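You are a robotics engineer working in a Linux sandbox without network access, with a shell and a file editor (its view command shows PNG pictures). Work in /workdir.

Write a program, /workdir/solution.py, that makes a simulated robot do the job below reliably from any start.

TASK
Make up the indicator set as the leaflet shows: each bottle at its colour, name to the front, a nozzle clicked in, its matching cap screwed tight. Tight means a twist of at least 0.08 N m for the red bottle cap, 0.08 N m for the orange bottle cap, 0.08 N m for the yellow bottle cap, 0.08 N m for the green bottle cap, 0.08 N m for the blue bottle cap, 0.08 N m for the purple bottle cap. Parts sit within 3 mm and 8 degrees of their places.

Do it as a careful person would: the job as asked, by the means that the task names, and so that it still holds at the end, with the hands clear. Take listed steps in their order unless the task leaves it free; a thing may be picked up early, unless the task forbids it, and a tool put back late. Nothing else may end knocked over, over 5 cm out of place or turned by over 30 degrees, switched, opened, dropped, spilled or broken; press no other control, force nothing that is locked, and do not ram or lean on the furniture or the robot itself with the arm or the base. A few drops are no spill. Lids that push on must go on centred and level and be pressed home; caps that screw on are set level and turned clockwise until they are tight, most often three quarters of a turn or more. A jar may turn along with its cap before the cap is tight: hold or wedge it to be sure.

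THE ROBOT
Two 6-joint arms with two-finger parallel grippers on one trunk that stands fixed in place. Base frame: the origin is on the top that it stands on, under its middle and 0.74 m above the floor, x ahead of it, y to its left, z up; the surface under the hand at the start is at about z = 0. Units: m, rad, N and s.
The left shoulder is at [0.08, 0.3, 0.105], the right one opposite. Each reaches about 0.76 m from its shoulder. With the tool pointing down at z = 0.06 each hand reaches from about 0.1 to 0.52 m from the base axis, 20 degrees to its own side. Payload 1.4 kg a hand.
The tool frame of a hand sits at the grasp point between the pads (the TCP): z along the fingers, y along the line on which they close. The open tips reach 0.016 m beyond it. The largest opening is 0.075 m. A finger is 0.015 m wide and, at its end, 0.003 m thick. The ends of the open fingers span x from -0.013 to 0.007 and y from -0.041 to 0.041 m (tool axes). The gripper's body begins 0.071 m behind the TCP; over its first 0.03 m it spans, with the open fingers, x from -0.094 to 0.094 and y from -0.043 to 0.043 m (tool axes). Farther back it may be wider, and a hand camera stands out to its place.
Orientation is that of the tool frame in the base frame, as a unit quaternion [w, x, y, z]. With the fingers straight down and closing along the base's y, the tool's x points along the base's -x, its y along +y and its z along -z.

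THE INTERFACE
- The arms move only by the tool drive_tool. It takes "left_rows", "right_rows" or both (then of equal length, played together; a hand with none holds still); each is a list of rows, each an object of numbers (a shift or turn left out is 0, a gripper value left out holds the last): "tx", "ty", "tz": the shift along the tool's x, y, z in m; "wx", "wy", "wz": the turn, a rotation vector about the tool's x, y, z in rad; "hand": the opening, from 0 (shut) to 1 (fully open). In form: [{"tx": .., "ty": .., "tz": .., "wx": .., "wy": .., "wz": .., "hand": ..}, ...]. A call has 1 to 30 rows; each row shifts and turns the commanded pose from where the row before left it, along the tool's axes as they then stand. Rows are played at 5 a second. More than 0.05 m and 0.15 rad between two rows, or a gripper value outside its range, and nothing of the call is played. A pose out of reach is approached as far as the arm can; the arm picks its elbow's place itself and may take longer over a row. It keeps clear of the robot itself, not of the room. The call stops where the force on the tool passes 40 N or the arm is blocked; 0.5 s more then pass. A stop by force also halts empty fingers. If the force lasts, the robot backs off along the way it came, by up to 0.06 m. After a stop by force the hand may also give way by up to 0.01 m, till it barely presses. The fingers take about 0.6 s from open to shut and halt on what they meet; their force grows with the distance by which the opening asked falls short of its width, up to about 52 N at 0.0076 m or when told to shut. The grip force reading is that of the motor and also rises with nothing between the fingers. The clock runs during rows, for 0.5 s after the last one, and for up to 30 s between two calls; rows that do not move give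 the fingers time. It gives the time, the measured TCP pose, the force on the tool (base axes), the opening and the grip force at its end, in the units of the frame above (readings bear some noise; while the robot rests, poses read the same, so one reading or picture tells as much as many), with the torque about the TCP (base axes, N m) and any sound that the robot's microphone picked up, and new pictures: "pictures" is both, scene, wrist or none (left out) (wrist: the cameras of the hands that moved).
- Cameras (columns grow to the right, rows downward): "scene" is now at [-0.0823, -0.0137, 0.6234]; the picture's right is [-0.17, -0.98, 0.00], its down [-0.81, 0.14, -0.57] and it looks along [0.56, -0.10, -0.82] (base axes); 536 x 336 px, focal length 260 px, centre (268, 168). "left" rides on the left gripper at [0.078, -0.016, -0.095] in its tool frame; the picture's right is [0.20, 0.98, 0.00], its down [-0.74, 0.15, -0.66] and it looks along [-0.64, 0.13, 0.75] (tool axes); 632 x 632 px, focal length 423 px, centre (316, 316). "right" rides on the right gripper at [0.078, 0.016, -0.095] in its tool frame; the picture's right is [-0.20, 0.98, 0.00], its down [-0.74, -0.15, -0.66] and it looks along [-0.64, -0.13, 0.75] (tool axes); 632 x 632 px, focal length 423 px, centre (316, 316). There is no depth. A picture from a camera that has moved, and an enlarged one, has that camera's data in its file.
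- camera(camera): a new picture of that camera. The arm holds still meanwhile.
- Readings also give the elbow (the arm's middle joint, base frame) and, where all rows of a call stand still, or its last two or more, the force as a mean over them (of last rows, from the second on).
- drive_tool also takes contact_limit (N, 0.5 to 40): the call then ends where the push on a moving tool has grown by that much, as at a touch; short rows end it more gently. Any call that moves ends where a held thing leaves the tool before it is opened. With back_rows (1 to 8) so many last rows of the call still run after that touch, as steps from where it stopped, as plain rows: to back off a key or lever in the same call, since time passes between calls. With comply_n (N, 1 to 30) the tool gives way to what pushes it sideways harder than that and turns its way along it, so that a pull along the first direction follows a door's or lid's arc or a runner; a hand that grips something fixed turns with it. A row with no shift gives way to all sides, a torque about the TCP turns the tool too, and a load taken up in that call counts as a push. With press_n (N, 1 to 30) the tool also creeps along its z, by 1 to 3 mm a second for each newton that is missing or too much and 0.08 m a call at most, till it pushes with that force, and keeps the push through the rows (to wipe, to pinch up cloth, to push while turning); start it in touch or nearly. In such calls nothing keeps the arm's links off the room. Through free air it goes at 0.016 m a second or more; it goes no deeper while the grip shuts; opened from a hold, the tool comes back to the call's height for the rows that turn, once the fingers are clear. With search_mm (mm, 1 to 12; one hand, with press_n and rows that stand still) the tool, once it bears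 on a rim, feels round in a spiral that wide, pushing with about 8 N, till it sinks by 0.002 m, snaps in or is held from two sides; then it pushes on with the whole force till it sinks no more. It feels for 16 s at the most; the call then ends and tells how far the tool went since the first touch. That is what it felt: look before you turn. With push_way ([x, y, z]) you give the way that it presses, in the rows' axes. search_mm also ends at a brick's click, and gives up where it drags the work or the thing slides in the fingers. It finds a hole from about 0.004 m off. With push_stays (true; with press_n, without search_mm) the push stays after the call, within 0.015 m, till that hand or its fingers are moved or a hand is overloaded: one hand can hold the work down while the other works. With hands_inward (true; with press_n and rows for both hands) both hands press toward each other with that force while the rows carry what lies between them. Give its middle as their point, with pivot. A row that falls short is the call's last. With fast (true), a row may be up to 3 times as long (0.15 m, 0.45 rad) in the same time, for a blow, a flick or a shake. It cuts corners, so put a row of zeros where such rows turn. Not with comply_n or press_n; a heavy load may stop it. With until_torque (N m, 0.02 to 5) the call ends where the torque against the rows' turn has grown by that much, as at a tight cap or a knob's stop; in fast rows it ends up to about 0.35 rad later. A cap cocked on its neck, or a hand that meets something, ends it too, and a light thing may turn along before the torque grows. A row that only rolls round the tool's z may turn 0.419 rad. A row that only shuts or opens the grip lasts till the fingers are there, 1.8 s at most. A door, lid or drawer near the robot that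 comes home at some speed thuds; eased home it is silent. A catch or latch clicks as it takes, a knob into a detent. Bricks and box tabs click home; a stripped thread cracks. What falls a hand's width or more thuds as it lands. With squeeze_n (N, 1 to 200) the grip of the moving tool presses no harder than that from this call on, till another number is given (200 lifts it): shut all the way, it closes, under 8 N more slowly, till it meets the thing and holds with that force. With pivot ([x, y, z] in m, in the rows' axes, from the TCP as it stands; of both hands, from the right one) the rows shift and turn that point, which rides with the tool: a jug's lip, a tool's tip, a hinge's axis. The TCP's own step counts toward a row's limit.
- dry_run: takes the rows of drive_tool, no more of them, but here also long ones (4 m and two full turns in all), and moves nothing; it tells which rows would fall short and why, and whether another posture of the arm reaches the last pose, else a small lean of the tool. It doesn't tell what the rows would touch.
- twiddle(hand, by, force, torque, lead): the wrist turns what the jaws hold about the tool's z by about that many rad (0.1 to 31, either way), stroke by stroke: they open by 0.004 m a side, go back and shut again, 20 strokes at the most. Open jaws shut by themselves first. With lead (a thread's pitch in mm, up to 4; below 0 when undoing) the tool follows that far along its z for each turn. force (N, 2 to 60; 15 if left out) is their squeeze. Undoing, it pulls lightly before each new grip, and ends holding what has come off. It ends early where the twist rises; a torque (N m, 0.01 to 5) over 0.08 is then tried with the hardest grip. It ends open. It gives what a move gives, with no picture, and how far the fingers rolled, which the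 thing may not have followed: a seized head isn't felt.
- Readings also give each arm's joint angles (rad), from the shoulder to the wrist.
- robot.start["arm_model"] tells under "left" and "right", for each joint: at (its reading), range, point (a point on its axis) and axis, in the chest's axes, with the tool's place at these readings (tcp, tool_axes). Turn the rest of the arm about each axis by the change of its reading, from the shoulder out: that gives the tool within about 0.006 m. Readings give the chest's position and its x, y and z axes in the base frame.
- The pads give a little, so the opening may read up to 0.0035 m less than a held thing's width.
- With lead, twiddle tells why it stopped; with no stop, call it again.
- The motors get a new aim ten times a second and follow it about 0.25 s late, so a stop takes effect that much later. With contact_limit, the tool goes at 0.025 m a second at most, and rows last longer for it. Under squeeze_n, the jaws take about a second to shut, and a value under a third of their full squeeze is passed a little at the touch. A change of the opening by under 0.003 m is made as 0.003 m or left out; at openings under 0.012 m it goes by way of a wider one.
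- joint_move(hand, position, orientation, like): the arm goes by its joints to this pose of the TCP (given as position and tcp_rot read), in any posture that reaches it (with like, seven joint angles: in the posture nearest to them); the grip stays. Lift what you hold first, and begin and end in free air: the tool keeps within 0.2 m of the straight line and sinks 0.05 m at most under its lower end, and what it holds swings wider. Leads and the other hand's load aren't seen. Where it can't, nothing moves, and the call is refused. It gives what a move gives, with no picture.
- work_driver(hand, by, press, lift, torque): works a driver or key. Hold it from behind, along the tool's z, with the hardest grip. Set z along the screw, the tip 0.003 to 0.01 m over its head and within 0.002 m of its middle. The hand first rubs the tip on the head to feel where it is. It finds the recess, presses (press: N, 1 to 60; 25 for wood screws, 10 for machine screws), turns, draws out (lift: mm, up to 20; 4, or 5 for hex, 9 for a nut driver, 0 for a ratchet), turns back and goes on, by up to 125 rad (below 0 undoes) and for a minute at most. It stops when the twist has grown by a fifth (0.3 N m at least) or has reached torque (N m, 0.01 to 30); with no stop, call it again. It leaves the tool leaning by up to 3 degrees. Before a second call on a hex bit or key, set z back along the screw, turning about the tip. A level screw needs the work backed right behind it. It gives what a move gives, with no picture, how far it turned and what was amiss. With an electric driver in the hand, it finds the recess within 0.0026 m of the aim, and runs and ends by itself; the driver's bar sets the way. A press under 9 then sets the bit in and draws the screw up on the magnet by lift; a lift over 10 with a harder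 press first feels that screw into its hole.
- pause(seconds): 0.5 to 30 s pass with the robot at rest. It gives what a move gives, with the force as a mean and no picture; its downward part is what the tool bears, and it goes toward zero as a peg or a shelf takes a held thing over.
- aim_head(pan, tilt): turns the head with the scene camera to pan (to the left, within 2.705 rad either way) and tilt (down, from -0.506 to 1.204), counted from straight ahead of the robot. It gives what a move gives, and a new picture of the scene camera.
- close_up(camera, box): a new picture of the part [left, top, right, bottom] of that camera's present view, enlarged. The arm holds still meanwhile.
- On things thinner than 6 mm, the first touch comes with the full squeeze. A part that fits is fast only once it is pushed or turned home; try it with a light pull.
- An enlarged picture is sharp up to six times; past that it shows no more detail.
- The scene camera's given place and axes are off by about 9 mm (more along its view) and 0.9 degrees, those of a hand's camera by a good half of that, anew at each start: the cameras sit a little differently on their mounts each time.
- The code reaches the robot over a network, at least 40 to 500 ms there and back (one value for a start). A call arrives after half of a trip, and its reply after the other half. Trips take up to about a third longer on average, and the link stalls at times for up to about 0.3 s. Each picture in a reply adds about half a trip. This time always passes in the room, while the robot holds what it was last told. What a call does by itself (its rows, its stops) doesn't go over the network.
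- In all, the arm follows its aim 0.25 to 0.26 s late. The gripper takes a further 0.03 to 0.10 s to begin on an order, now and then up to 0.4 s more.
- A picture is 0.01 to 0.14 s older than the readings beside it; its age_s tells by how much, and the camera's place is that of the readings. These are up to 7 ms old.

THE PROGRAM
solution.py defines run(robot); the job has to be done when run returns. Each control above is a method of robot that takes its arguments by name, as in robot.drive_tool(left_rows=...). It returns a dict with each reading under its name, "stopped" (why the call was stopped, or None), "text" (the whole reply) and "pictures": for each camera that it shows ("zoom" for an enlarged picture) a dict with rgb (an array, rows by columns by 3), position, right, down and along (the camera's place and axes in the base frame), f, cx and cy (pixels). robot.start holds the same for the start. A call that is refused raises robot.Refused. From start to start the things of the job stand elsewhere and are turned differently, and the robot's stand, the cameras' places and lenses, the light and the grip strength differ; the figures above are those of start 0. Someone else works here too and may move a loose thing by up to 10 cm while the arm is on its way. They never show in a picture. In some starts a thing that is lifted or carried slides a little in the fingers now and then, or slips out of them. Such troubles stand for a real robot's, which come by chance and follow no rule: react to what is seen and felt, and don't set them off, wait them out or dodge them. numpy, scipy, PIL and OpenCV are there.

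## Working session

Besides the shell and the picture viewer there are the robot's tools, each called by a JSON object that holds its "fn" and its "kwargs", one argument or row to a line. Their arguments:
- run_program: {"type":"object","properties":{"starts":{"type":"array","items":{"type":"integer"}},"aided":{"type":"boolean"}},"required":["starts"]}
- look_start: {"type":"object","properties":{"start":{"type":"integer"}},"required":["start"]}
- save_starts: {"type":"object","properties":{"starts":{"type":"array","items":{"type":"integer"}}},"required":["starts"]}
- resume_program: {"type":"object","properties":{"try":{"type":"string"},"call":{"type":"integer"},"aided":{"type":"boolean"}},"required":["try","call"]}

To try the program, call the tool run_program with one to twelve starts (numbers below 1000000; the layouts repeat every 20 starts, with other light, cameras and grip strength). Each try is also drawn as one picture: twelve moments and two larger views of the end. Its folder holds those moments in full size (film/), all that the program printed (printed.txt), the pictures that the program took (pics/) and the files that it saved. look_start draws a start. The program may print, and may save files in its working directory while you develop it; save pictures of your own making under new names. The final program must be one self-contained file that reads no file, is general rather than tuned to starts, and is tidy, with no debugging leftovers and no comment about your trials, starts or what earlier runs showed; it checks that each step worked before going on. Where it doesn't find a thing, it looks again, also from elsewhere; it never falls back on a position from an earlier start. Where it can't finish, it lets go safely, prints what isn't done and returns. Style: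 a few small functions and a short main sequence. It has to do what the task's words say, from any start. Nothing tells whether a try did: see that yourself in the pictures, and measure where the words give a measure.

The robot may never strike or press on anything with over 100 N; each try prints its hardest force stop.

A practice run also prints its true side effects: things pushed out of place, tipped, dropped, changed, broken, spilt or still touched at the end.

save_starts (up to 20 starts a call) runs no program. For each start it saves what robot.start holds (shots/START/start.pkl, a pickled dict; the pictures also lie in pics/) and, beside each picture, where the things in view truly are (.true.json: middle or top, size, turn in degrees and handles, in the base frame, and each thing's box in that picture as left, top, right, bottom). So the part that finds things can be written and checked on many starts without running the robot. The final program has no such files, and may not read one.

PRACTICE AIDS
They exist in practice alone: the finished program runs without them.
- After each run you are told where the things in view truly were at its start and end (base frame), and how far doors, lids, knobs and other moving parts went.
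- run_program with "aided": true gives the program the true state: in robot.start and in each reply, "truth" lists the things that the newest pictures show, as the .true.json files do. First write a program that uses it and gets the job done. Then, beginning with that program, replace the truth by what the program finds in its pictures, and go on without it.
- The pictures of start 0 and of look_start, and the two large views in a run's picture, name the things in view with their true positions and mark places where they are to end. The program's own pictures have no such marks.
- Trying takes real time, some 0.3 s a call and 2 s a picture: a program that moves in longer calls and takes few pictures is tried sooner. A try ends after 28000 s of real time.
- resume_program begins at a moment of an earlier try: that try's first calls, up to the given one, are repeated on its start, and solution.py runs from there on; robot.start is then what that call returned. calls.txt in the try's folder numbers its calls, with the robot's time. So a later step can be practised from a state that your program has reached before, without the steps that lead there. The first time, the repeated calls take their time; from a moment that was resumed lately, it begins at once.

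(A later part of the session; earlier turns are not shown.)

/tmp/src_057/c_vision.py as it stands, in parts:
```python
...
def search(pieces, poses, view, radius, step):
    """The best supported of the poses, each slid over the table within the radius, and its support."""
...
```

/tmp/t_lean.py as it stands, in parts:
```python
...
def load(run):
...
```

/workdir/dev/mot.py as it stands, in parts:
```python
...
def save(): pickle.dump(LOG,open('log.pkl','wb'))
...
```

View /workdir/runs/057_start178/film.png

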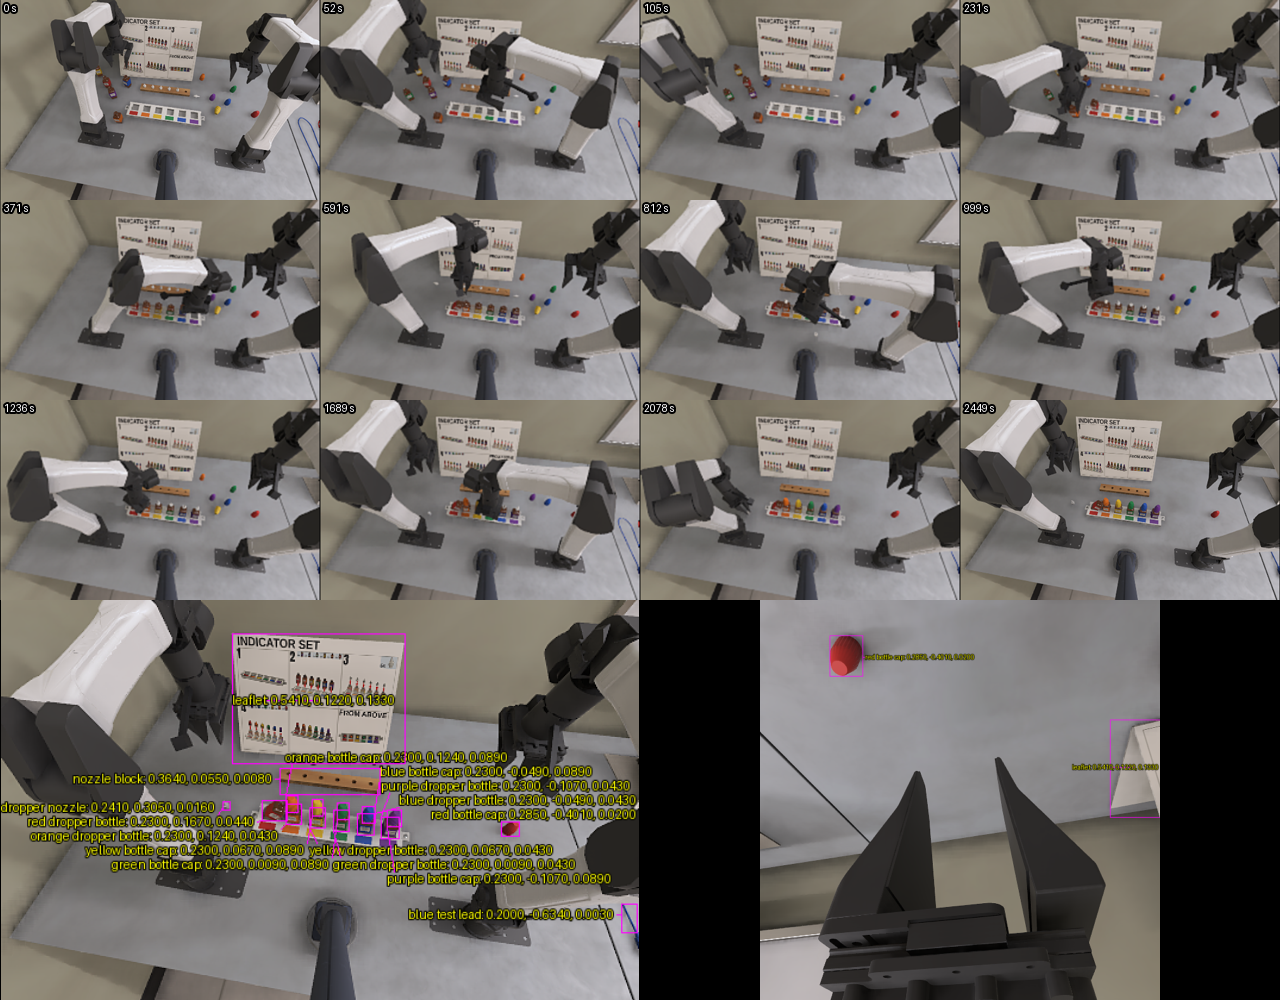

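View /workdir/runs/057_start180/film.png

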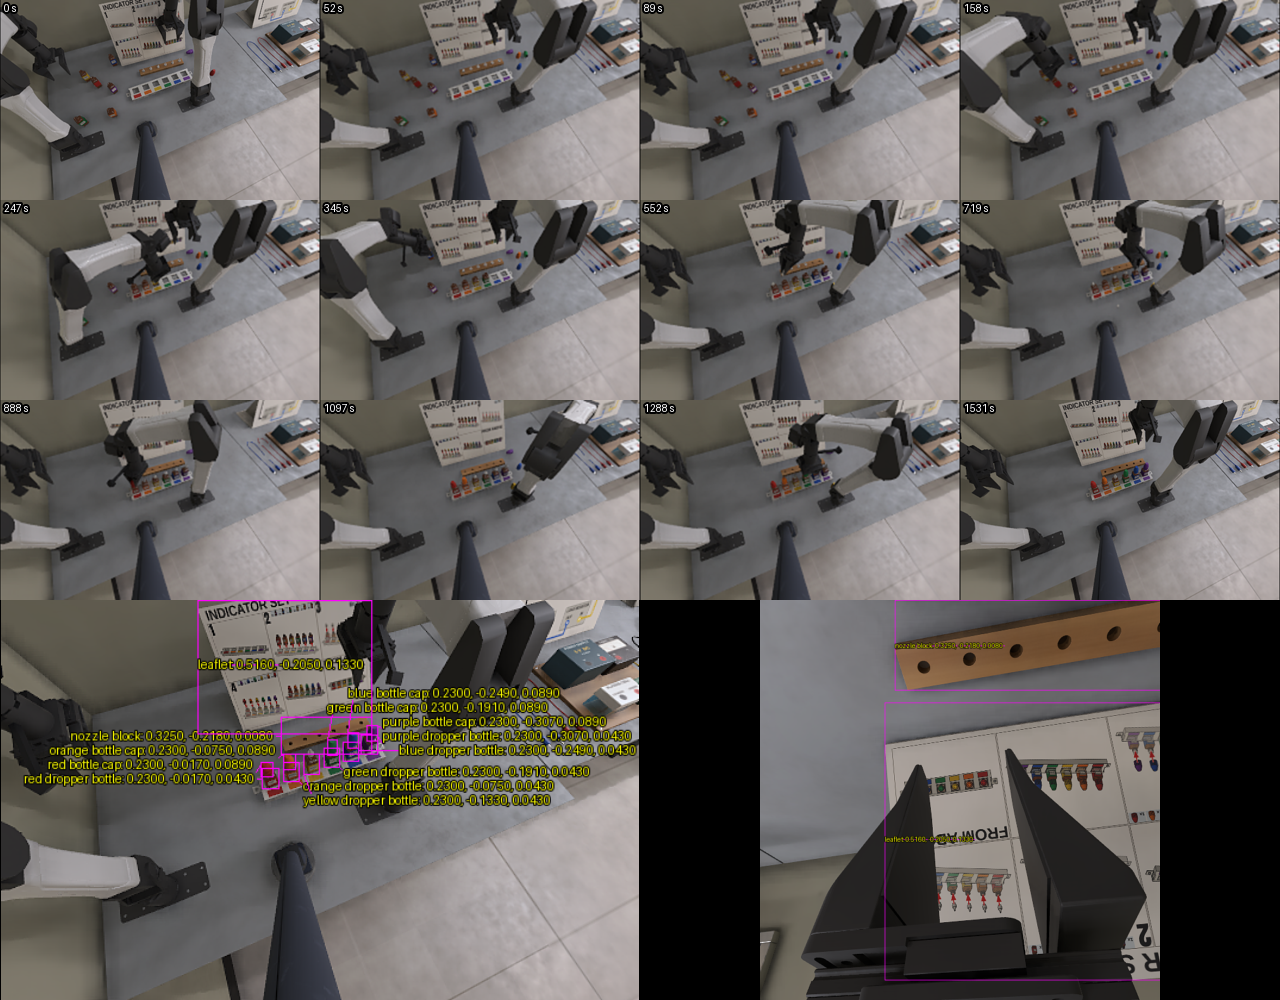

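```bash
cd /workdir; python3 - <<'EOF'
from PIL import Image, ImageDraw
def m(run,names,out,n=4):
    W=Image.new('RGB',(420*n,420*((len(names)+n-1)//n)))
    for k,s in enumerate(names):
        im=Image.open(f'runs/{run}/pics/{s}.png').convert('RGB'); im.thumbnail((420,420)); ImageDraw.Draw(im).text((5,5),s,fill='yellow'); W.paste(im,(420*(k%n),420*(k//n)))
    W.save(out)
m('057_start178','246_zoom 261_left 273_left 281_left 292_left 299_left 301_left 466_zoom'.split(),'/tmp/a.png')
EOF
grep -l "stopped on its way" runs/*/log.txt; python3 - <<'EOF'
import pickle,glob,re,collections
for f in sorted(glob.glob('/workdir/runs/0[234]*/replies.pkl')):
    s,R=pickle.load(open(f,'rb'))
    for n,c,a,r in R:
        if "robot's body" in r['text']: print(f.split('/')[3], n, r['right_position'], [round(x,2) for x in r['right_joint angles']], re.search(r"[^\n]*robot's body[^\n]*", r['text'])[0][:260])
EOF
```

```text
runs/021_start25/log.txt
runs/031_start80/log.txt
runs/045_start120/log.txt
runs/047_start125/log.txt
023_start24 505 [0.2649, -0.2051, 0.1046] [0.39, -1.27, 0.0, 2.9, 0.3, 1.49, -0.08] right hand out of reach, approached as far as the arm can: row 2 (row 2: the arm would meet the robot's body; short by 0.0 m and 0.0 rad)
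023_start24 506 [0.2634, -0.2061, 0.1056] [0.39, -1.22, 0.0, 2.85, 0.34, 1.49, -0.08] right hand out of reach, approached as far as the arm can: row 2 (row 2: the arm would meet the robot's body; short by 0.004 m and 0.0 rad)
023_start24 507 [0.2634, -0.2061, 0.1055] [0.39, -1.22, 0.0, 2.85, 0.34, 1.49, -0.08] right hand out of reach, approached as far as the arm can: row 1 (row 1: the arm would meet the robot's body; short by 0.011 m and 0.0 rad)
023_start24 508 [0.2633, -0.2061, 0.1055] [0.39, -1.22, 0.0, 2.85, 0.34, 1.49, -0.08] right hand out of reach, approached as far as the arm can: row 1 (row 1: the arm would meet the robot's body; short by 0.01 m and 0.0 rad)
023_start24 509 [0.2633, -0.2062, 0.1055] [0.39, -1.22, 0.0, 2.85, 0.34, 1.49, -0.08] right hand out of reach, approached as far as the arm can: row 1 (row 1: the arm would meet the robot's body; short by 0.01 m and 0.0 rad)
023_start24 510 [0.2633, -0.2062, 0.1055] [0.39, -1.22, 0.0, 2.85, 0.34, 1.49, -0.08] right hand out of reach, approached as far as the arm can: row 1 (row 1: the arm would meet the robot's body; short by 0.019 m and 0.14 rad)
023_start24 511 [0.2632, -0.2062, 0.1055] [0.39, -1.22, 0.0, 2.85, 0.34, 1.49, -0.08] right hand out of reach, approached as far as the arm can: row 1 (row 1: the arm would meet the robot's body; short by 0.019 m and 0.14 rad)
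023_start24 512 [0.2632, -0.2062, 0.1055] [0.39, -1.22, 0.0, 2.85, 0.34, 1.49, -0.08] right hand out of reach, approached as far as the arm can: row 1 (row 1: the arm would meet the robot's body; short by 0.01 m and 0.0 rad)
023_start24 513 [0.2632, -0.2062, 0.1055] [0.39, -1.22, 0.0, 2.85, 0.34, 1.49, -0.08] right hand out of reach, approached as far as the arm can: row 1 (row 1: the arm would meet the robot's body; short by 0.01 m and 0.0 rad)
023_start24 514 [0.2632, -0.2062, 0.1055] [0.39, -1.22, 0.0, 2.85, 0.34, 1.49, -0.08] right hand out of reach, approached as far as the arm can: row 1 (row 1: the arm would meet the robot's body; short by 0.011 m and 0.0 rad)
023_start24 515 [0.2632, -0.2062, 0.1055] [0.39, -1.22, 0.0, 2.85, 0.34, 1.49, -0.08] right hand out of reach, approached as far as the arm can: row 1 (row 1: the arm would meet the robot's body; short by 0.012 m and 0.0 rad)
023_start24 516 [0.2632, -0.2062, 0.1055] [0.39, -1.22, 0.0, 2.85, 0.35, 1.49, -0.08] right hand out of reach, approached as far as the arm can: row 1 (row 1: the arm would meet the robot's body; short by 0.006 m and 0.122 rad)
023_start24 517 [0.2631, -0.2062, 0.1055] [0.39, -1.22, 0.0, 2.85, 0.35, 1.49, -0.08] right hand out of reach, approached as far as the arm can: row 1 (row 1: the arm would meet the robot's body; short by 0.01 m and 0.0 rad)
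023_start24 518 [0.2631, -0.2063, 0.1055] [0.39, -1.22, 0.0, 2.85, 0.35, 1.49, -0.08] right hand out of reach, approached as far as the arm can: row 1 (row 1: the arm would meet the robot's body; short by 0.011 m and 0.0 rad)
023_start24 519 [0.2631, -0.2063, 0.1055] [0.39, -1.22, 0.0, 2.85, 0.35, 1.49, -0.08] right hand out of reach, approached as far as the arm can: row 1 (row 1: the arm would meet the robot's body; short by 0.011 m and 0.0 rad)
023_start24 520 [0.2631, -0.2063, 0.1055] [0.39, -1.22, 0.0, 2.85, 0.35, 1.49, -0.08] right hand out of reach, approached as far as the arm can: row 1 (row 1: the arm would meet the robot's body; short by 0.011 m and 0.0 rad)
023_start24 521 [0.2631, -0.2063, 0.1055] [0.39, -1.22, 0.0, 2.85, 0.35, 1.49, -0.08] right hand out of reach, approached as far as the arm can: row 1 (row 1: the arm would meet the robot's body; short by 0.019 m and 0.14 rad)
023_start24 522 [0.2631, -0.2063, 0.1055] [0.39, -1.22, 0.0, 2.85, 0.35, 1.49, -0.08] right hand out of reach, approached as far as the arm can: row 1 (row 1: the arm would meet the robot's body; short by 0.019 m and 0.14 rad)
023_start24 523 [0.263, -0.2063, 0.1055] [0.39, -1.22, 0.0, 2.85, 0.35, 1.49, -0.08] right hand out of reach, approached as far as the arm can: row 1 (row 1: the arm would meet the robot's body; short by 0.011 m and 0.0 rad)
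023_start24 524 [0.263, -0.2063, 0.1055] [0.39, -1.22, 0.0, 2.85, 0.35, 1.49, -0.08] right hand out of reach, approached as far as the arm can: row 1 (row 1: the arm would meet the robot's body; short by 0.011 m and 0.0 rad)
023_start24 525 [0.263, -0.2063, 0.1055] [0.39, -1.22, 0.0, 2.85, 0.35, 1.49, -0.08] right hand out of reach, approached as far as the arm can: row 1 (row 1: the arm would meet the robot's body; short by 0.012 m and 0.0 rad)
023_start24 526 [0.263, -0.2063, 0.1055] [0.39, -1.22, 0.0, 2.85, 0.35, 1.49, -0.08] right hand out of reach, approached as far as the arm can: row 1 (row 1: the arm would meet the robot's body; short by 0.011 m and 0.0 rad)
023_start24 527 [0.263, -0.2063, 0.1055] [0.39, -1.22, 0.0, 2.85, 0.35, 1.49, -0.08] right hand out of reach, approached as far as the arm can: row 1 (row 1: the arm would meet the robot's body; short by 0.005 m and 0.122 rad)
023_start24 528 [0.263, -0.2063, 0.1055] [0.39, -1.22, 0.0, 2.85, 0.35, 1.49, -0.08] right hand out of reach, approached as far as the arm can: row 1 (row 1: the arm would meet the robot's body; short by 0.009 m and 0.0 rad)
023_start24 529 [0.263, -0.2063, 0.1055] [0.39, -1.22, 0.0, 2.85, 0.35, 1.49, -0.08] right hand out of reach, approached as far as the arm can: row 1 (row 1: the arm would meet the robot's body; short by 0.011 m and 0.0 rad)
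023_start24 530 [0.263, -0.2063, 0.1055] [0.39, -1.22, 0.0, 2.85, 0.35, 1.49, -0.08] right hand out of reach, approached as far as the arm can: row 1 (row 1: the arm would meet the robot's body; short by 0.011 m and 0.0 rad)
023_start24 531 [0.2629, -0.2064, 0.1055] [0.39, -1.22, 0.0, 2.85, 0.35, 1.49, -0.08] right hand out of reach, approached as far as the arm can: row 1 (row 1: the arm would meet the robot's body; short by 0.012 m and 0.0 rad)
023_start24 532 [0.2629, -0.2064, 0.1055] [0.39, -1.22, 0.0, 2.85, 0.35, 1.49, -0.08] right hand out of reach, approached as far as the arm can: row 1 (row 1: the arm would meet the robot's body; short by 0.019 m and 0.14 rad)
023_start24 533 [0.2629, -0.2064, 0.1056] [0.39, -1.22, 0.0, 2.85, 0.35, 1.49, -0.08] right hand out of reach, approached as far as the arm can: row 1 (row 1: the arm would meet the robot's body; short by 0.019 m and 0.14 rad)
023_start24 534 [0.2629, -0.2064, 0.1056] [0.39, -1.22, 0.0, 2.85, 0.35, 1.49, -0.08] right hand out of reach, approached as far as the arm can: row 1 (row 1: the arm would meet the robot's body; short by 0.01 m and 0.0 rad)
023_start24 535 [0.2629, -0.2064, 0.1056] [0.39, -1.22, 0.0, 2.85, 0.35, 1.49, -0.08] right hand out of reach, approached as far as the arm can: row 1 (row 1: the arm would meet the robot's body; short by 0.01 m and 0.0 rad)
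023_start24 536 [0.2629, -0.2064, 0.1056] [0.39, -1.22, 0.0, 2.85, 0.35, 1.49, -0.08] right hand out of reach, approached as far as the arm can: row 1 (row 1: the arm would meet the robot's body; short by 0.01 m and 0.0 rad)
023_start24 537 [0.2629, -0.2064, 0.1056] [0.39, -1.22, 0.0, 2.85, 0.35, 1.49, -0.08] right hand out of reach, approached as far as the arm can: row 1 (row 1: the arm would meet the robot's body; short by 0.011 m and 0.0 rad)
023_start24 538 [0.2629, -0.2064, 0.1056] [0.39, -1.22, 0.0, 2.85, 0.35, 1.49, -0.08] right hand out of reach, approached as far as the arm can: row 1 (row 1: the arm would meet the robot's body; short by 0.005 m and 0.122 rad)
023_start24 539 [0.2629, -0.2064, 0.1056] [0.39, -1.22, 0.0, 2.85, 0.35, 1.49, -0.08] right hand out of reach, approached as far as the arm can: row 1 (row 1: the arm would meet the robot's body; short by 0.011 m and 0.0 rad)
023_start24 540 [0.2629, -0.2064, 0.1056] [0.39, -1.22, 0.0, 2.85, 0.35, 1.49, -0.08] right hand out of reach, approached as far as the arm can: row 1 (row 1: the arm would meet the robot's body; short by 0.011 m and 0.0 rad)
023_start24 541 [0.2629, -0.2064, 0.1056] [0.39, -1.22, 0.0, 2.85, 0.35, 1.49, -0.08] right hand out of reach, approached as far as the arm can: row 1 (row 1: the arm would meet the robot's body; short by 0.01 m and 0.0 rad)
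023_start24 542 [0.2627, -0.2062, 0.1054] [0.39, -1.22, 0.0, 2.85, 0.35, 1.49, -0.08] right hand out of reach, approached as far as the arm can: row 1 (row 1: the arm would meet the robot's body; short by 0.011 m and 0.0 rad)
023_start24 543 [0.2627, -0.2062, 0.1054] [0.39, -1.22, 0.0, 2.85, 0.35, 1.49, -0.08] right hand out of reach, approached as far as the arm can: row 1 (row 1: the arm would meet the robot's body; short by 0.019 m and 0.14 rad)
023_start24 544 [0.2627, -0.2062, 0.1054] [0.39, -1.22, 0.0, 2.85, 0.35, 1.49, -0.08] right hand out of reach, approached as far as the arm can: row 1 (row 1: the arm would meet the robot's body; short by 0.019 m and 0.14 rad)
023_start24 545 [0.2627, -0.2062, 0.1054] [0.39, -1.22, 0.0, 2.85, 0.35, 1.49, -0.08] right hand out of reach, approached as far as the arm can: row 1 (row 1: the arm would meet the robot's body; short by 0.011 m and 0.0 rad)
023_start24 546 [0.2627, -0.2062, 0.1053] [0.39, -1.22, 0.0, 2.85, 0.35, 1.49, -0.08] right hand out of reach, approached as far as the arm can: row 1 (row 1: the arm would meet the robot's body; short by 0.011 m and 0.0 rad)
023_start24 547 [0.2627, -0.2062, 0.1053] [0.39, -1.22, 0.0, 2.85, 0.35, 1.49, -0.08] right hand out of reach, approached as far as the arm can: row 1 (row 1: the arm would meet the robot's body; short by 0.01 m and 0.0 rad)
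023_start24 548 [0.2627, -0.2062, 0.1053] [0.39, -1.22, 0.0, 2.85, 0.35, 1.49, -0.08] right hand out of reach, approached as far as the arm can: row 1 (row 1: the arm would meet the robot's body; short by 0.011 m and 0.0 rad)
023_start24 549 [0.2627, -0.2063, 0.1053] [0.39, -1.22, 0.0, 2.85, 0.35, 1.49, -0.08] right hand out of reach, approached as far as the arm can: row 1 (row 1: the arm would meet the robot's body; short by 0.018 m and 0.14 rad)
023_start24 550 [0.2627, -0.2063, 0.1053] [0.39, -1.22, 0.0, 2.85, 0.35, 1.49, -0.08] right hand out of reach, approached as far as the arm can: row 1 (row 1: the arm would meet the robot's body; short by 0.01 m and 0.0 rad)
023_start24 551 [0.2627, -0.2063, 0.1053] [0.39, -1.22, 0.0, 2.85, 0.35, 1.49, -0.08] right hand out of reach, approached as far as the arm can: row 1 (row 1: the arm would meet the robot's body; short by 0.012 m and 0.0 rad)
023_start24 552 [0.2627, -0.2063, 0.1053] [0.39, -1.22, 0.0, 2.85, 0.35, 1.49, -0.08] right hand out of reach, approached as far as the arm can: row 1 (row 1: the arm would meet the robot's body; short by 0.011 m and 0.0 rad)
023_start24 553 [0.2627, -0.2063, 0.1053] [0.39, -1.22, 0.0, 2.85, 0.35, 1.49, -0.08] right hand out of reach, approached as far as the arm can: row 1 (row 1: the arm would meet the robot's body; short by 0.011 m and 0.0 rad)
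023_start24 554 [0.2627, -0.2063, 0.1053] [0.39, -1.22, 0.0, 2.85, 0.35, 1.49, -0.08] right hand out of reach, approached as far as the arm can: row 1 (row 1: the arm would meet the robot's body; short by 0.019 m and 0.14 rad)
023_start24 555 [0.2627, -0.2063, 0.1053] [0.39, -1.22, 0.0, 2.85, 0.35, 1.49, -0.08] right hand out of reach, approached as far as the arm can: row 1 (row 1: the arm would meet the robot's body; short by 0.011 m and 0.0 rad)
023_start24 556 [0.2627, -0.2063, 0.1053] [0.39, -1.22, 0.0, 2.85, 0.35, 1.49, -0.08] right hand out of reach, approached as far as the arm can: row 1 (row 1: the arm would meet the robot's body; short by 0.011 m and 0.0 rad)
023_start24 557 [0.2627, -0.2063, 0.1053] [0.39, -1.22, 0.0, 2.85, 0.35, 1.49, -0.08] right hand out of reach, approached as far as the arm can: row 1 (row 1: the arm would meet the robot's body; short by 0.011 m and 0.0 rad)
023_start24 558 [0.2627, -0.2063, 0.1053] [0.39, -1.22, 0.0, 2.85, 0.35, 1.49, -0.08] right hand out of reach, approached as far as the arm can: row 1 (row 1: the arm would meet the robot's body; short by 0.011 m and 0.0 rad)
023_start24 559 [0.2627, -0.2063, 0.1053] [0.39, -1.22, 0.0, 2.85, 0.35, 1.49, -0.08] right hand out of reach, approached as far as the arm can: row 1 (row 1: the arm would meet the robot's body; short by 0.019 m and 0.14 rad)
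023_start24 560 [0.2627, -0.2063, 0.1053] [0.39, -1.22, 0.0, 2.85, 0.35, 1.49, -0.08] right hand out of reach, approached as far as the arm can: row 1 (row 1: the arm would meet the robot's body; short by 0.011 m and 0.0 rad)
023_start24 561 [0.2627, -0.2063, 0.1053] [0.39, -1.22, 0.0, 2.85, 0.35, 1.49, -0.08] right hand out of reach, approached as far as the arm can: row 1 (row 1: the arm would meet the robot's body; short by 0.012 m and 0.0 rad)
023_start24 562 [0.2627, -0.2063, 0.1053] [0.39, -1.22, 0.0, 2.85, 0.35, 1.49, -0.08] right hand out of reach, approached as far as the arm can: row 1 (row 1: the arm would meet the robot's body; short by 0.011 m and 0.0 rad)
023_start24 563 [0.2626, -0.2063, 0.1053] [0.39, -1.22, 0.0, 2.85, 0.35, 1.49, -0.08] right hand out of reach, approached as far as the arm can: row 1 (row 1: the arm would meet the robot's body; short by 0.01 m and 0.0 rad)
023_start24 564 [0.2626, -0.2063, 0.1053] [0.39, -1.22, 0.0, 2.85, 0.35, 1.49, -0.08] right hand out of reach, approached as far as the arm can: row 1 (row 1: the arm would meet the robot's body; short by 0.02 m and 0.14 rad)
023_start24 565 [0.2626, -0.2063, 0.1053] [0.39, -1.22, 0.0, 2.85, 0.35, 1.49, -0.08] right hand out of reach, approached as far as the arm can: row 1 (row 1: the arm would meet the robot's body; short by 0.02 m and 0.14 rad)
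023_start24 566 [0.2626, -0.2063, 0.1053] [0.39, -1.22, 0.0, 2.85, 0.35, 1.49, -0.08] right hand out of reach, approached as far as the arm can: row 1 (row 1: the arm would meet the robot's body; short by 0.011 m and 0.0 rad)
023_start24 567 [0.2626, -0.2063, 0.1053] [0.39, -1.22, 0.0, 2.85, 0.35, 1.49, -0.08] right hand out of reach, approached as far as the arm can: row 1 (row 1: the arm would meet the robot's body; short by 0.01 m and 0.0 rad)
023_start24 568 [0.2626, -0.2063, 0.1053] [0.39, -1.22, 0.0, 2.85, 0.35, 1.49, -0.08] right hand out of reach, approached as far as the arm can: row 1 (row 1: the arm would meet the robot's body; short by 0.011 m and 0.0 rad)
023_start24 569 [0.2626, -0.2063, 0.1053] [0.39, -1.22, 0.0, 2.85, 0.35, 1.49, -0.08] right hand out of reach, approached as far as the arm can: row 1 (row 1: the arm would meet the robot's body; short by 0.011 m and 0.0 rad)
023_start24 570 [0.2626, -0.2063, 0.1053] [0.39, -1.22, 0.0, 2.85, 0.35, 1.49, -0.08] right hand out of reach, approached as far as the arm can: row 1 (row 1: the arm would meet the robot's body; short by 0.017 m and 0.14 rad)
< truncated lines 71-273 >
...f reach, approached as far as the arm can: row 1 (row 1: the arm would meet the robot's body; short by 0.01 m and 0.0 rad)
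023_start24 774 [0.2627, -0.2073, 0.1052] [0.39, -1.22, 0.0, 2.85, 0.36, 1.5, -0.08] right hand out of reach, approached as far as the arm can: row 1 (row 1: the arm would meet the robot's body; short by 0.011 m and 0.0 rad)
023_start24 775 [0.2627, -0.2073, 0.1052] [0.39, -1.22, 0.0, 2.85, 0.36, 1.5, -0.08] right hand out of reach, approached as far as the arm can: row 1 (row 1: the arm would meet the robot's body; short by 0.01 m and 0.0 rad)
023_start24 776 [0.2627, -0.2073, 0.1052] [0.39, -1.22, 0.0, 2.85, 0.36, 1.5, -0.08] right hand out of reach, approached as far as the arm can: row 1 (row 1: the arm would meet the robot's body; short by 0.011 m and 0.0 rad)
023_start24 777 [0.2627, -0.2073, 0.1052] [0.39, -1.22, 0.0, 2.85, 0.36, 1.5, -0.08] right hand out of reach, approached as far as the arm can: row 1 (row 1: the arm would meet the robot's body; short by 0.019 m and 0.14 rad)
023_start24 778 [0.2627, -0.2073, 0.1052] [0.39, -1.22, 0.0, 2.85, 0.36, 1.5, -0.08] right hand out of reach, approached as far as the arm can: row 1 (row 1: the arm would meet the robot's body; short by 0.012 m and 0.0 rad)
023_start24 779 [0.2627, -0.2073, 0.1052] [0.39, -1.22, 0.0, 2.85, 0.36, 1.5, -0.08] right hand out of reach, approached as far as the arm can: row 1 (row 1: the arm would meet the robot's body; short by 0.01 m and 0.0 rad)
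023_start24 780 [0.2627, -0.2073, 0.1052] [0.39, -1.22, 0.0, 2.85, 0.36, 1.5, -0.08] right hand out of reach, approached as far as the arm can: row 1 (row 1: the arm would meet the robot's body; short by 0.011 m and 0.0 rad)
023_start24 781 [0.2627, -0.2073, 0.1052] [0.39, -1.22, 0.0, 2.85, 0.36, 1.5, -0.08] right hand out of reach, approached as far as the arm can: row 1 (row 1: the arm would meet the robot's body; short by 0.011 m and 0.0 rad)
023_start24 782 [0.2627, -0.2073, 0.1052] [0.39, -1.22, 0.0, 2.85, 0.36, 1.5, -0.08] right hand out of reach, approached as far as the arm can: row 1 (row 1: the arm would meet the robot's body; short by 0.019 m and 0.14 rad)
023_start24 783 [0.2627, -0.2073, 0.1052] [0.39, -1.22, 0.0, 2.85, 0.36, 1.5, -0.08] right hand out of reach, approached as far as the arm can: row 1 (row 1: the arm would meet the robot's body; short by 0.011 m and 0.0 rad)
023_start24 784 [0.2627, -0.2073, 0.1052] [0.39, -1.22, 0.0, 2.85, 0.36, 1.5, -0.08] right hand out of reach, approached as far as the arm can: row 1 (row 1: the arm would meet the robot's body; short by 0.011 m and 0.0 rad)
023_start24 785 [0.2627, -0.2073, 0.1052] [0.39, -1.22, 0.0, 2.85, 0.36, 1.5, -0.08] right hand out of reach, approached as far as the arm can: row 1 (row 1: the arm would meet the robot's body; short by 0.011 m and 0.0 rad)
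023_start24 786 [0.2627, -0.2073, 0.1052] [0.39, -1.22, 0.0, 2.85, 0.36, 1.5, -0.08] right hand out of reach, approached as far as the arm can: row 1 (row 1: the arm would meet the robot's body; short by 0.011 m and 0.0 rad)
023_start24 787 [0.2627, -0.2073, 0.1052] [0.39, -1.22, 0.0, 2.85, 0.36, 1.5, -0.08] right hand out of reach, approached as far as the arm can: row 1 (row 1: the arm would meet the robot's body; short by 0.018 m and 0.14 rad)
023_start24 788 [0.2627, -0.2073, 0.1052] [0.39, -1.22, 0.0, 2.85, 0.36, 1.5, -0.08] right hand out of reach, approached as far as the arm can: row 1 (row 1: the arm would meet the robot's body; short by 0.018 m and 0.14 rad)
023_start24 789 [0.2627, -0.2073, 0.1052] [0.39, -1.22, 0.0, 2.85, 0.36, 1.5, -0.08] right hand out of reach, approached as far as the arm can: row 1 (row 1: the arm would meet the robot's body; short by 0.011 m and 0.0 rad)
023_start24 790 [0.2627, -0.2073, 0.1052] [0.39, -1.22, 0.0, 2.85, 0.36, 1.5, -0.08] right hand out of reach, approached as far as the arm can: row 1 (row 1: the arm would meet the robot's body; short by 0.011 m and 0.0 rad)
023_start24 791 [0.2627, -0.2073, 0.1052] [0.39, -1.22, 0.0, 2.85, 0.36, 1.5, -0.08] right hand out of reach, approached as far as the arm can: row 1 (row 1: the arm would meet the robot's body; short by 0.011 m and 0.0 rad)
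023_start24 792 [0.2627, -0.2073, 0.1052] [0.39, -1.22, 0.0, 2.85, 0.36, 1.5, -0.08] right hand out of reach, approached as far as the arm can: row 1 (row 1: the arm would meet the robot's body; short by 0.011 m and 0.0 rad)
023_start24 793 [0.2627, -0.2073, 0.1052] [0.39, -1.22, 0.0, 2.85, 0.36, 1.5, -0.08] right hand out of reach, approached as far as the arm can: row 1 (row 1: the arm would meet the robot's body; short by 0.018 m and 0.14 rad)
023_start24 794 [0.2627, -0.2073, 0.1052] [0.39, -1.22, 0.0, 2.85, 0.36, 1.5, -0.08] right hand out of reach, approached as far as the arm can: row 1 (row 1: the arm would meet the robot's body; short by 0.011 m and 0.0 rad)
023_start24 795 [0.2627, -0.2073, 0.1052] [0.39, -1.22, 0.0, 2.85, 0.36, 1.5, -0.08] right hand out of reach, approached as far as the arm can: row 1 (row 1: the arm would meet the robot's body; short by 0.011 m and 0.0 rad)
023_start24 796 [0.2627, -0.2073, 0.1052] [0.39, -1.22, 0.0, 2.85, 0.36, 1.5, -0.08] right hand out of reach, approached as far as the arm can: row 1 (row 1: the arm would meet the robot's body; short by 0.012 m and 0.0 rad)
023_start24 797 [0.2627, -0.2073, 0.1052] [0.39, -1.22, 0.0, 2.85, 0.36, 1.5, -0.08] right hand out of reach, approached as far as the arm can: row 1 (row 1: the arm would meet the robot's body; short by 0.011 m and 0.0 rad)
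023_start24 798 [0.2627, -0.2073, 0.1052] [0.39, -1.22, 0.0, 2.85, 0.36, 1.5, -0.08] right hand out of reach, approached as far as the arm can: row 1 (row 1: the arm would meet the robot's body; short by 0.018 m and 0.14 rad)
023_start24 799 [0.2627, -0.2073, 0.1052] [0.39, -1.22, 0.0, 2.85, 0.36, 1.5, -0.08] right hand out of reach, approached as far as the arm can: row 1 (row 1: the arm would meet the robot's body; short by 0.011 m and 0.0 rad)
023_start24 800 [0.2627, -0.2073, 0.1052] [0.39, -1.22, 0.0, 2.85, 0.36, 1.5, -0.08] right hand out of reach, approached as far as the arm can: row 1 (row 1: the arm would meet the robot's body; short by 0.011 m and 0.0 rad)
023_start24 801 [0.2627, -0.2073, 0.1052] [0.39, -1.22, 0.0, 2.85, 0.36, 1.5, -0.08] right hand out of reach, approached as far as the arm can: row 1 (row 1: the arm would meet the robot's body; short by 0.011 m and 0.0 rad)
023_start24 802 [0.2627, -0.2073, 0.1052] [0.39, -1.22, 0.0, 2.85, 0.36, 1.5, -0.08] right hand out of reach, approached as far as the arm can: row 1 (row 1: the arm would meet the robot's body; short by 0.011 m and 0.0 rad)
023_start24 803 [0.2627, -0.2073, 0.1052] [0.39, -1.22, 0.0, 2.85, 0.36, 1.5, -0.08] right hand out of reach, approached as far as the arm can: row 1 (row 1: the arm would meet the robot's body; short by 0.02 m and 0.14 rad)
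023_start24 804 [0.2627, -0.2073, 0.1052] [0.39, -1.22, 0.0, 2.85, 0.36, 1.5, -0.08] right hand out of reach, approached as far as the arm can: row 1 (row 1: the arm would meet the robot's body; short by 0.011 m and 0.0 rad)
023_start24 805 [0.2627, -0.2073, 0.1052] [0.39, -1.22, 0.0, 2.85, 0.36, 1.5, -0.08] right hand out of reach, approached as far as the arm can: row 1 (row 1: the arm would meet the robot's body; short by 0.01 m and 0.0 rad)
023_start24 806 [0.2627, -0.2073, 0.1052] [0.39, -1.22, 0.0, 2.85, 0.36, 1.5, -0.08] right hand out of reach, approached as far as the arm can: row 1 (row 1: the arm would meet the robot's body; short by 0.01 m and 0.0 rad)
023_start24 807 [0.2627, -0.2073, 0.1052] [0.39, -1.22, 0.0, 2.85, 0.36, 1.5, -0.08] right hand out of reach, approached as far as the arm can: row 1 (row 1: the arm would meet the robot's body; short by 0.012 m and 0.0 rad)
023_start24 808 [0.2627, -0.2073, 0.1052] [0.39, -1.22, 0.0, 2.85, 0.36, 1.5, -0.08] right hand out of reach, approached as far as the arm can: row 1 (row 1: the arm would meet the robot's body; short by 0.019 m and 0.14 rad)
023_start24 809 [0.2627, -0.2074, 0.1052] [0.39, -1.22, 0.0, 2.85, 0.36, 1.5, -0.08] right hand out of reach, approached as far as the arm can: row 1 (row 1: the arm would meet the robot's body; short by 0.01 m and 0.0 rad)
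023_start24 810 [0.2627, -0.2074, 0.1052] [0.39, -1.22, 0.0, 2.85, 0.36, 1.5, -0.08] right hand out of reach, approached as far as the arm can: row 1 (row 1: the arm would meet the robot's body; short by 0.011 m and 0.0 rad)
023_start24 811 [0.2627, -0.2074, 0.1052] [0.39, -1.22, 0.0, 2.85, 0.36, 1.5, -0.08] right hand out of reach, approached as far as the arm can: row 1 (row 1: the arm would meet the robot's body; short by 0.011 m and 0.0 rad)
023_start24 812 [0.2627, -0.2074, 0.1052] [0.39, -1.22, 0.0, 2.85, 0.36, 1.5, -0.08] right hand out of reach, approached as far as the arm can: row 1 (row 1: the arm would meet the robot's body; short by 0.011 m and 0.0 rad)
023_start24 813 [0.2627, -0.2074, 0.1052] [0.39, -1.22, 0.0, 2.85, 0.36, 1.5, -0.08] right hand out of reach, approached as far as the arm can: row 1 (row 1: the arm would meet the robot's body; short by 0.019 m and 0.14 rad)
025_start30 413 [0.151, -0.4109, 0.0277] [-1.22, -0.52, 0.0, 2.6, 1.08, 1.55, 1.74] right hand out of reach, approached as far as the arm can: row 12 (row 12: the arm would meet the robot's body; short by 0.005 m and 0.0 rad)
025_start30 586 [0.1404, -0.2163, 0.0202] [1.04, -0.46, 0.0, 2.59, 1.01, 1.52, -0.88] right hand out of reach, approached as far as the arm can: row 14 (row 14: the arm would meet the robot's body; short by 0.005 m and 0.0 rad)
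025_start30 753 [0.1387, -0.2155, 0.0626] [1.15, -0.65, 0.0, 2.5, 1.3, 1.53, -1.55] right hand out of reach, approached as far as the arm can: row 5 (row 5: the arm would meet the robot's body; short by 0.005 m and 0.0 rad)
025_start30 759 [0.1398, -0.2154, 0.0602] [0.38, -0.62, 0.0, 2.52, 1.26, 1.53, 1.36] right hand out of reach, approached as far as the arm can: row 6 (row 6: the arm would meet the robot's body; short by 0.004 m and 0.0 rad)
025_start30 766 [0.1441, -0.2146, 0.0625] [0.61, -0.65, 0.0, 2.5, 1.27, 1.19, -1.54] right hand out of reach, approached as far as the arm can: row 5 (row 5: the arm would meet the robot's body; short by 0.004 m and 0.0 rad)
025_start30 773 [0.1408, -0.2143, 0.0214] [1.04, -0.45, 0.0, 2.58, 1.01, 1.53, -0.85] right hand out of reach, approached as far as the arm can: row 13 (row 13: the arm would meet the robot's body; short by 0.003 m and 0.0 rad)
025_start30 823 [0.1327, -0.2196, 0.0632] [0.91, -0.6, 0.0, 2.47, 1.35, 1.88, 1.66] right hand out of reach, approached as far as the arm can: row 5 (row 5: the arm would meet the robot's body; short by 0.005 m and 0.0 rad)
025_start36 202 [0.2972, -0.2997, 0.2019] [0.0, -0.1, 0.0, 1.59, 1.45, 1.57, -0.0] left hand out of reach, approached as far as the arm can: row 8 (row 8: the arm would meet the robot's body; short by 0.003 m and 0.0 rad)
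025_start36 382 [0.1802, -0.2599, 0.0979] [0.32, -0.56, 0.0, 2.32, 1.22, 1.58, 0.07] right hand out of reach, approached as far as the arm can: row 2 (row 2: the arm would meet the robot's body; short by 0.0 m and 0.0 rad)
025_start36 897 [0.1794, -0.2594, 0.0883] [0.33, -0.55, 0.0, 2.35, 1.19, 1.6, 0.1] right hand out of reach, approached as far as the arm can: row 1 (row 1: the arm would meet the robot's body; short by 0.003 m and 0.035 rad)
026_start59 309 [0.2972, -0.3025, 0.2014] [-0.02, -0.09, 0.0, 1.59, 1.46, 1.56, -0.01] left hand out of reach, approached as far as the arm can: row 9 (row 9: the arm would meet the robot's body; short by 0.005 m and 0.0 rad)
026_start59 310 [0.2972, -0.3025, 0.2014] [-0.02, -0.09, 0.0, 1.59, 1.46, 1.56, -0.01] left hand out of reach, approached as far as the arm can: row 1 (row 1: the arm would meet the robot's body; short by 0.012 m and 0.0 rad)
026_start59 311 [0.2972, -0.3025, 0.2014] [-0.02, -0.09, 0.0, 1.59, 1.46, 1.56, -0.01] left hand out of reach, approached as far as the arm can: row 7 (row 7: the arm would meet the robot's body; short by 0.003 m and 0.0 rad)
031_start80 750 [0.1414, -0.3248, 0.0904] [-0.63, -0.13, 0.0, 2.27, 1.46, 1.45, 0.18] right hand out of reach, approached as far as the arm can: row 17 (row 17: the arm would meet the robot's body; short by 0.002 m and 0.07 rad)
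031_start80 751 [0.141, -0.3241, 0.0911] [-0.63, -0.13, 0.0, 2.27, 1.46, 1.45, 0.19] right hand out of reach, approached as far as the arm can: row 1 (row 1: the arm would meet the robot's body; short by 0.009 m and 0.0 rad)
031_start96 641 [0.1777, -0.259, 0.088] [0.33, -0.55, 0.0, 2.35, 1.2, 1.59, 0.11] right hand out of reach, approached as far as the arm can: row 1 (row 1: the arm would meet the robot's body; short by 0.003 m and 0.052 rad)
031_start96 642 [0.1777, -0.259, 0.088] [0.33, -0.55, 0.0, 2.35, 1.2, 1.59, 0.11] right hand out of reach, approached as far as the arm can: row 1 (row 1: the arm would meet the robot's body; short by 0.003 m and 0.035 rad)
031_start96 648 [0.1795, -0.2614, 0.0867] [0.32, -0.54, 0.0, 2.35, 1.19, 1.6, 0.1] right hand out of reach, approached as far as the arm can: row 1 (row 1: the arm would meet the robot's body; short by 0.003 m and 0.035 rad)
031_start96 649 [0.1791, -0.2606, 0.0874] [0.33, -0.55, 0.0, 2.35, 1.19, 1.61, 0.1] right hand out of reach, approached as far as the arm can: row 1 (row 1: the arm would meet the robot's body; short by 0.003 m and 0.035 rad)
031_start96 658 [0.1795, -0.2581, 0.0877] [0.33, -0.55, 0.0, 2.35, 1.19, 1.59, 0.1] right hand out of reach, approached as far as the arm can: row 1 (row 1: the arm would meet the robot's body; short by 0.003 m and 0.035 rad)
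045_start120 557 [0.1382, -0.3288, 0.0861] [-0.72, -0.1, 0.0, 2.29, 1.45, 1.46, 0.28] right hand out of reach, approached as far as the arm can: row 6 (row 6: the arm would meet the robot's body; short by 0.003 m and 0.052 rad)
045_start120 558 [0.1382, -0.3288, 0.086] [-0.72, -0.1, 0.0, 2.29, 1.45, 1.47, 0.28] right hand out of reach, approached as far as the arm can: row 1 (row 1: the arm would meet the robot's body; short by 0.01 m and 0.0 rad)
045_start136 635 [0.1783, -0.257, 0.0877] [0.33, -0.55, 0.0, 2.35, 1.19, 1.58, 0.1] right hand out of reach, approached as far as the arm can: row 1 (row 1: the arm would meet the robot's body; short by 0.003 m and 0.035 rad)
049_start156 696 [0.1794, -0.2577, 0.0949] [0.34, -0.55, 0.0, 2.33, 1.22, 1.59, 0.07] right hand out of reach, approached as far as the arm can: row 1 (row 1: the arm would meet the robot's body; short by 0.003 m and 0.0 rad)
049_start156 716 [0.1793, -0.2594, 0.0884] [0.33, -0.55, 0.0, 2.35, 1.19, 1.6, 0.1] right hand out of reach, approached as far as the arm can: row 1 (row 1: the arm would meet the robot's body; short by 0.003 m and 0.035 rad)
049_start156 717 [0.1793, -0.2593, 0.0884] [0.33, -0.55, 0.0, 2.35, 1.19, 1.6, 0.1] right hand out of reach, approached as far as the arm can: row 1 (row 1: the arm would meet the robot's body; short by 0.003 m and 0.035 rad)
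```

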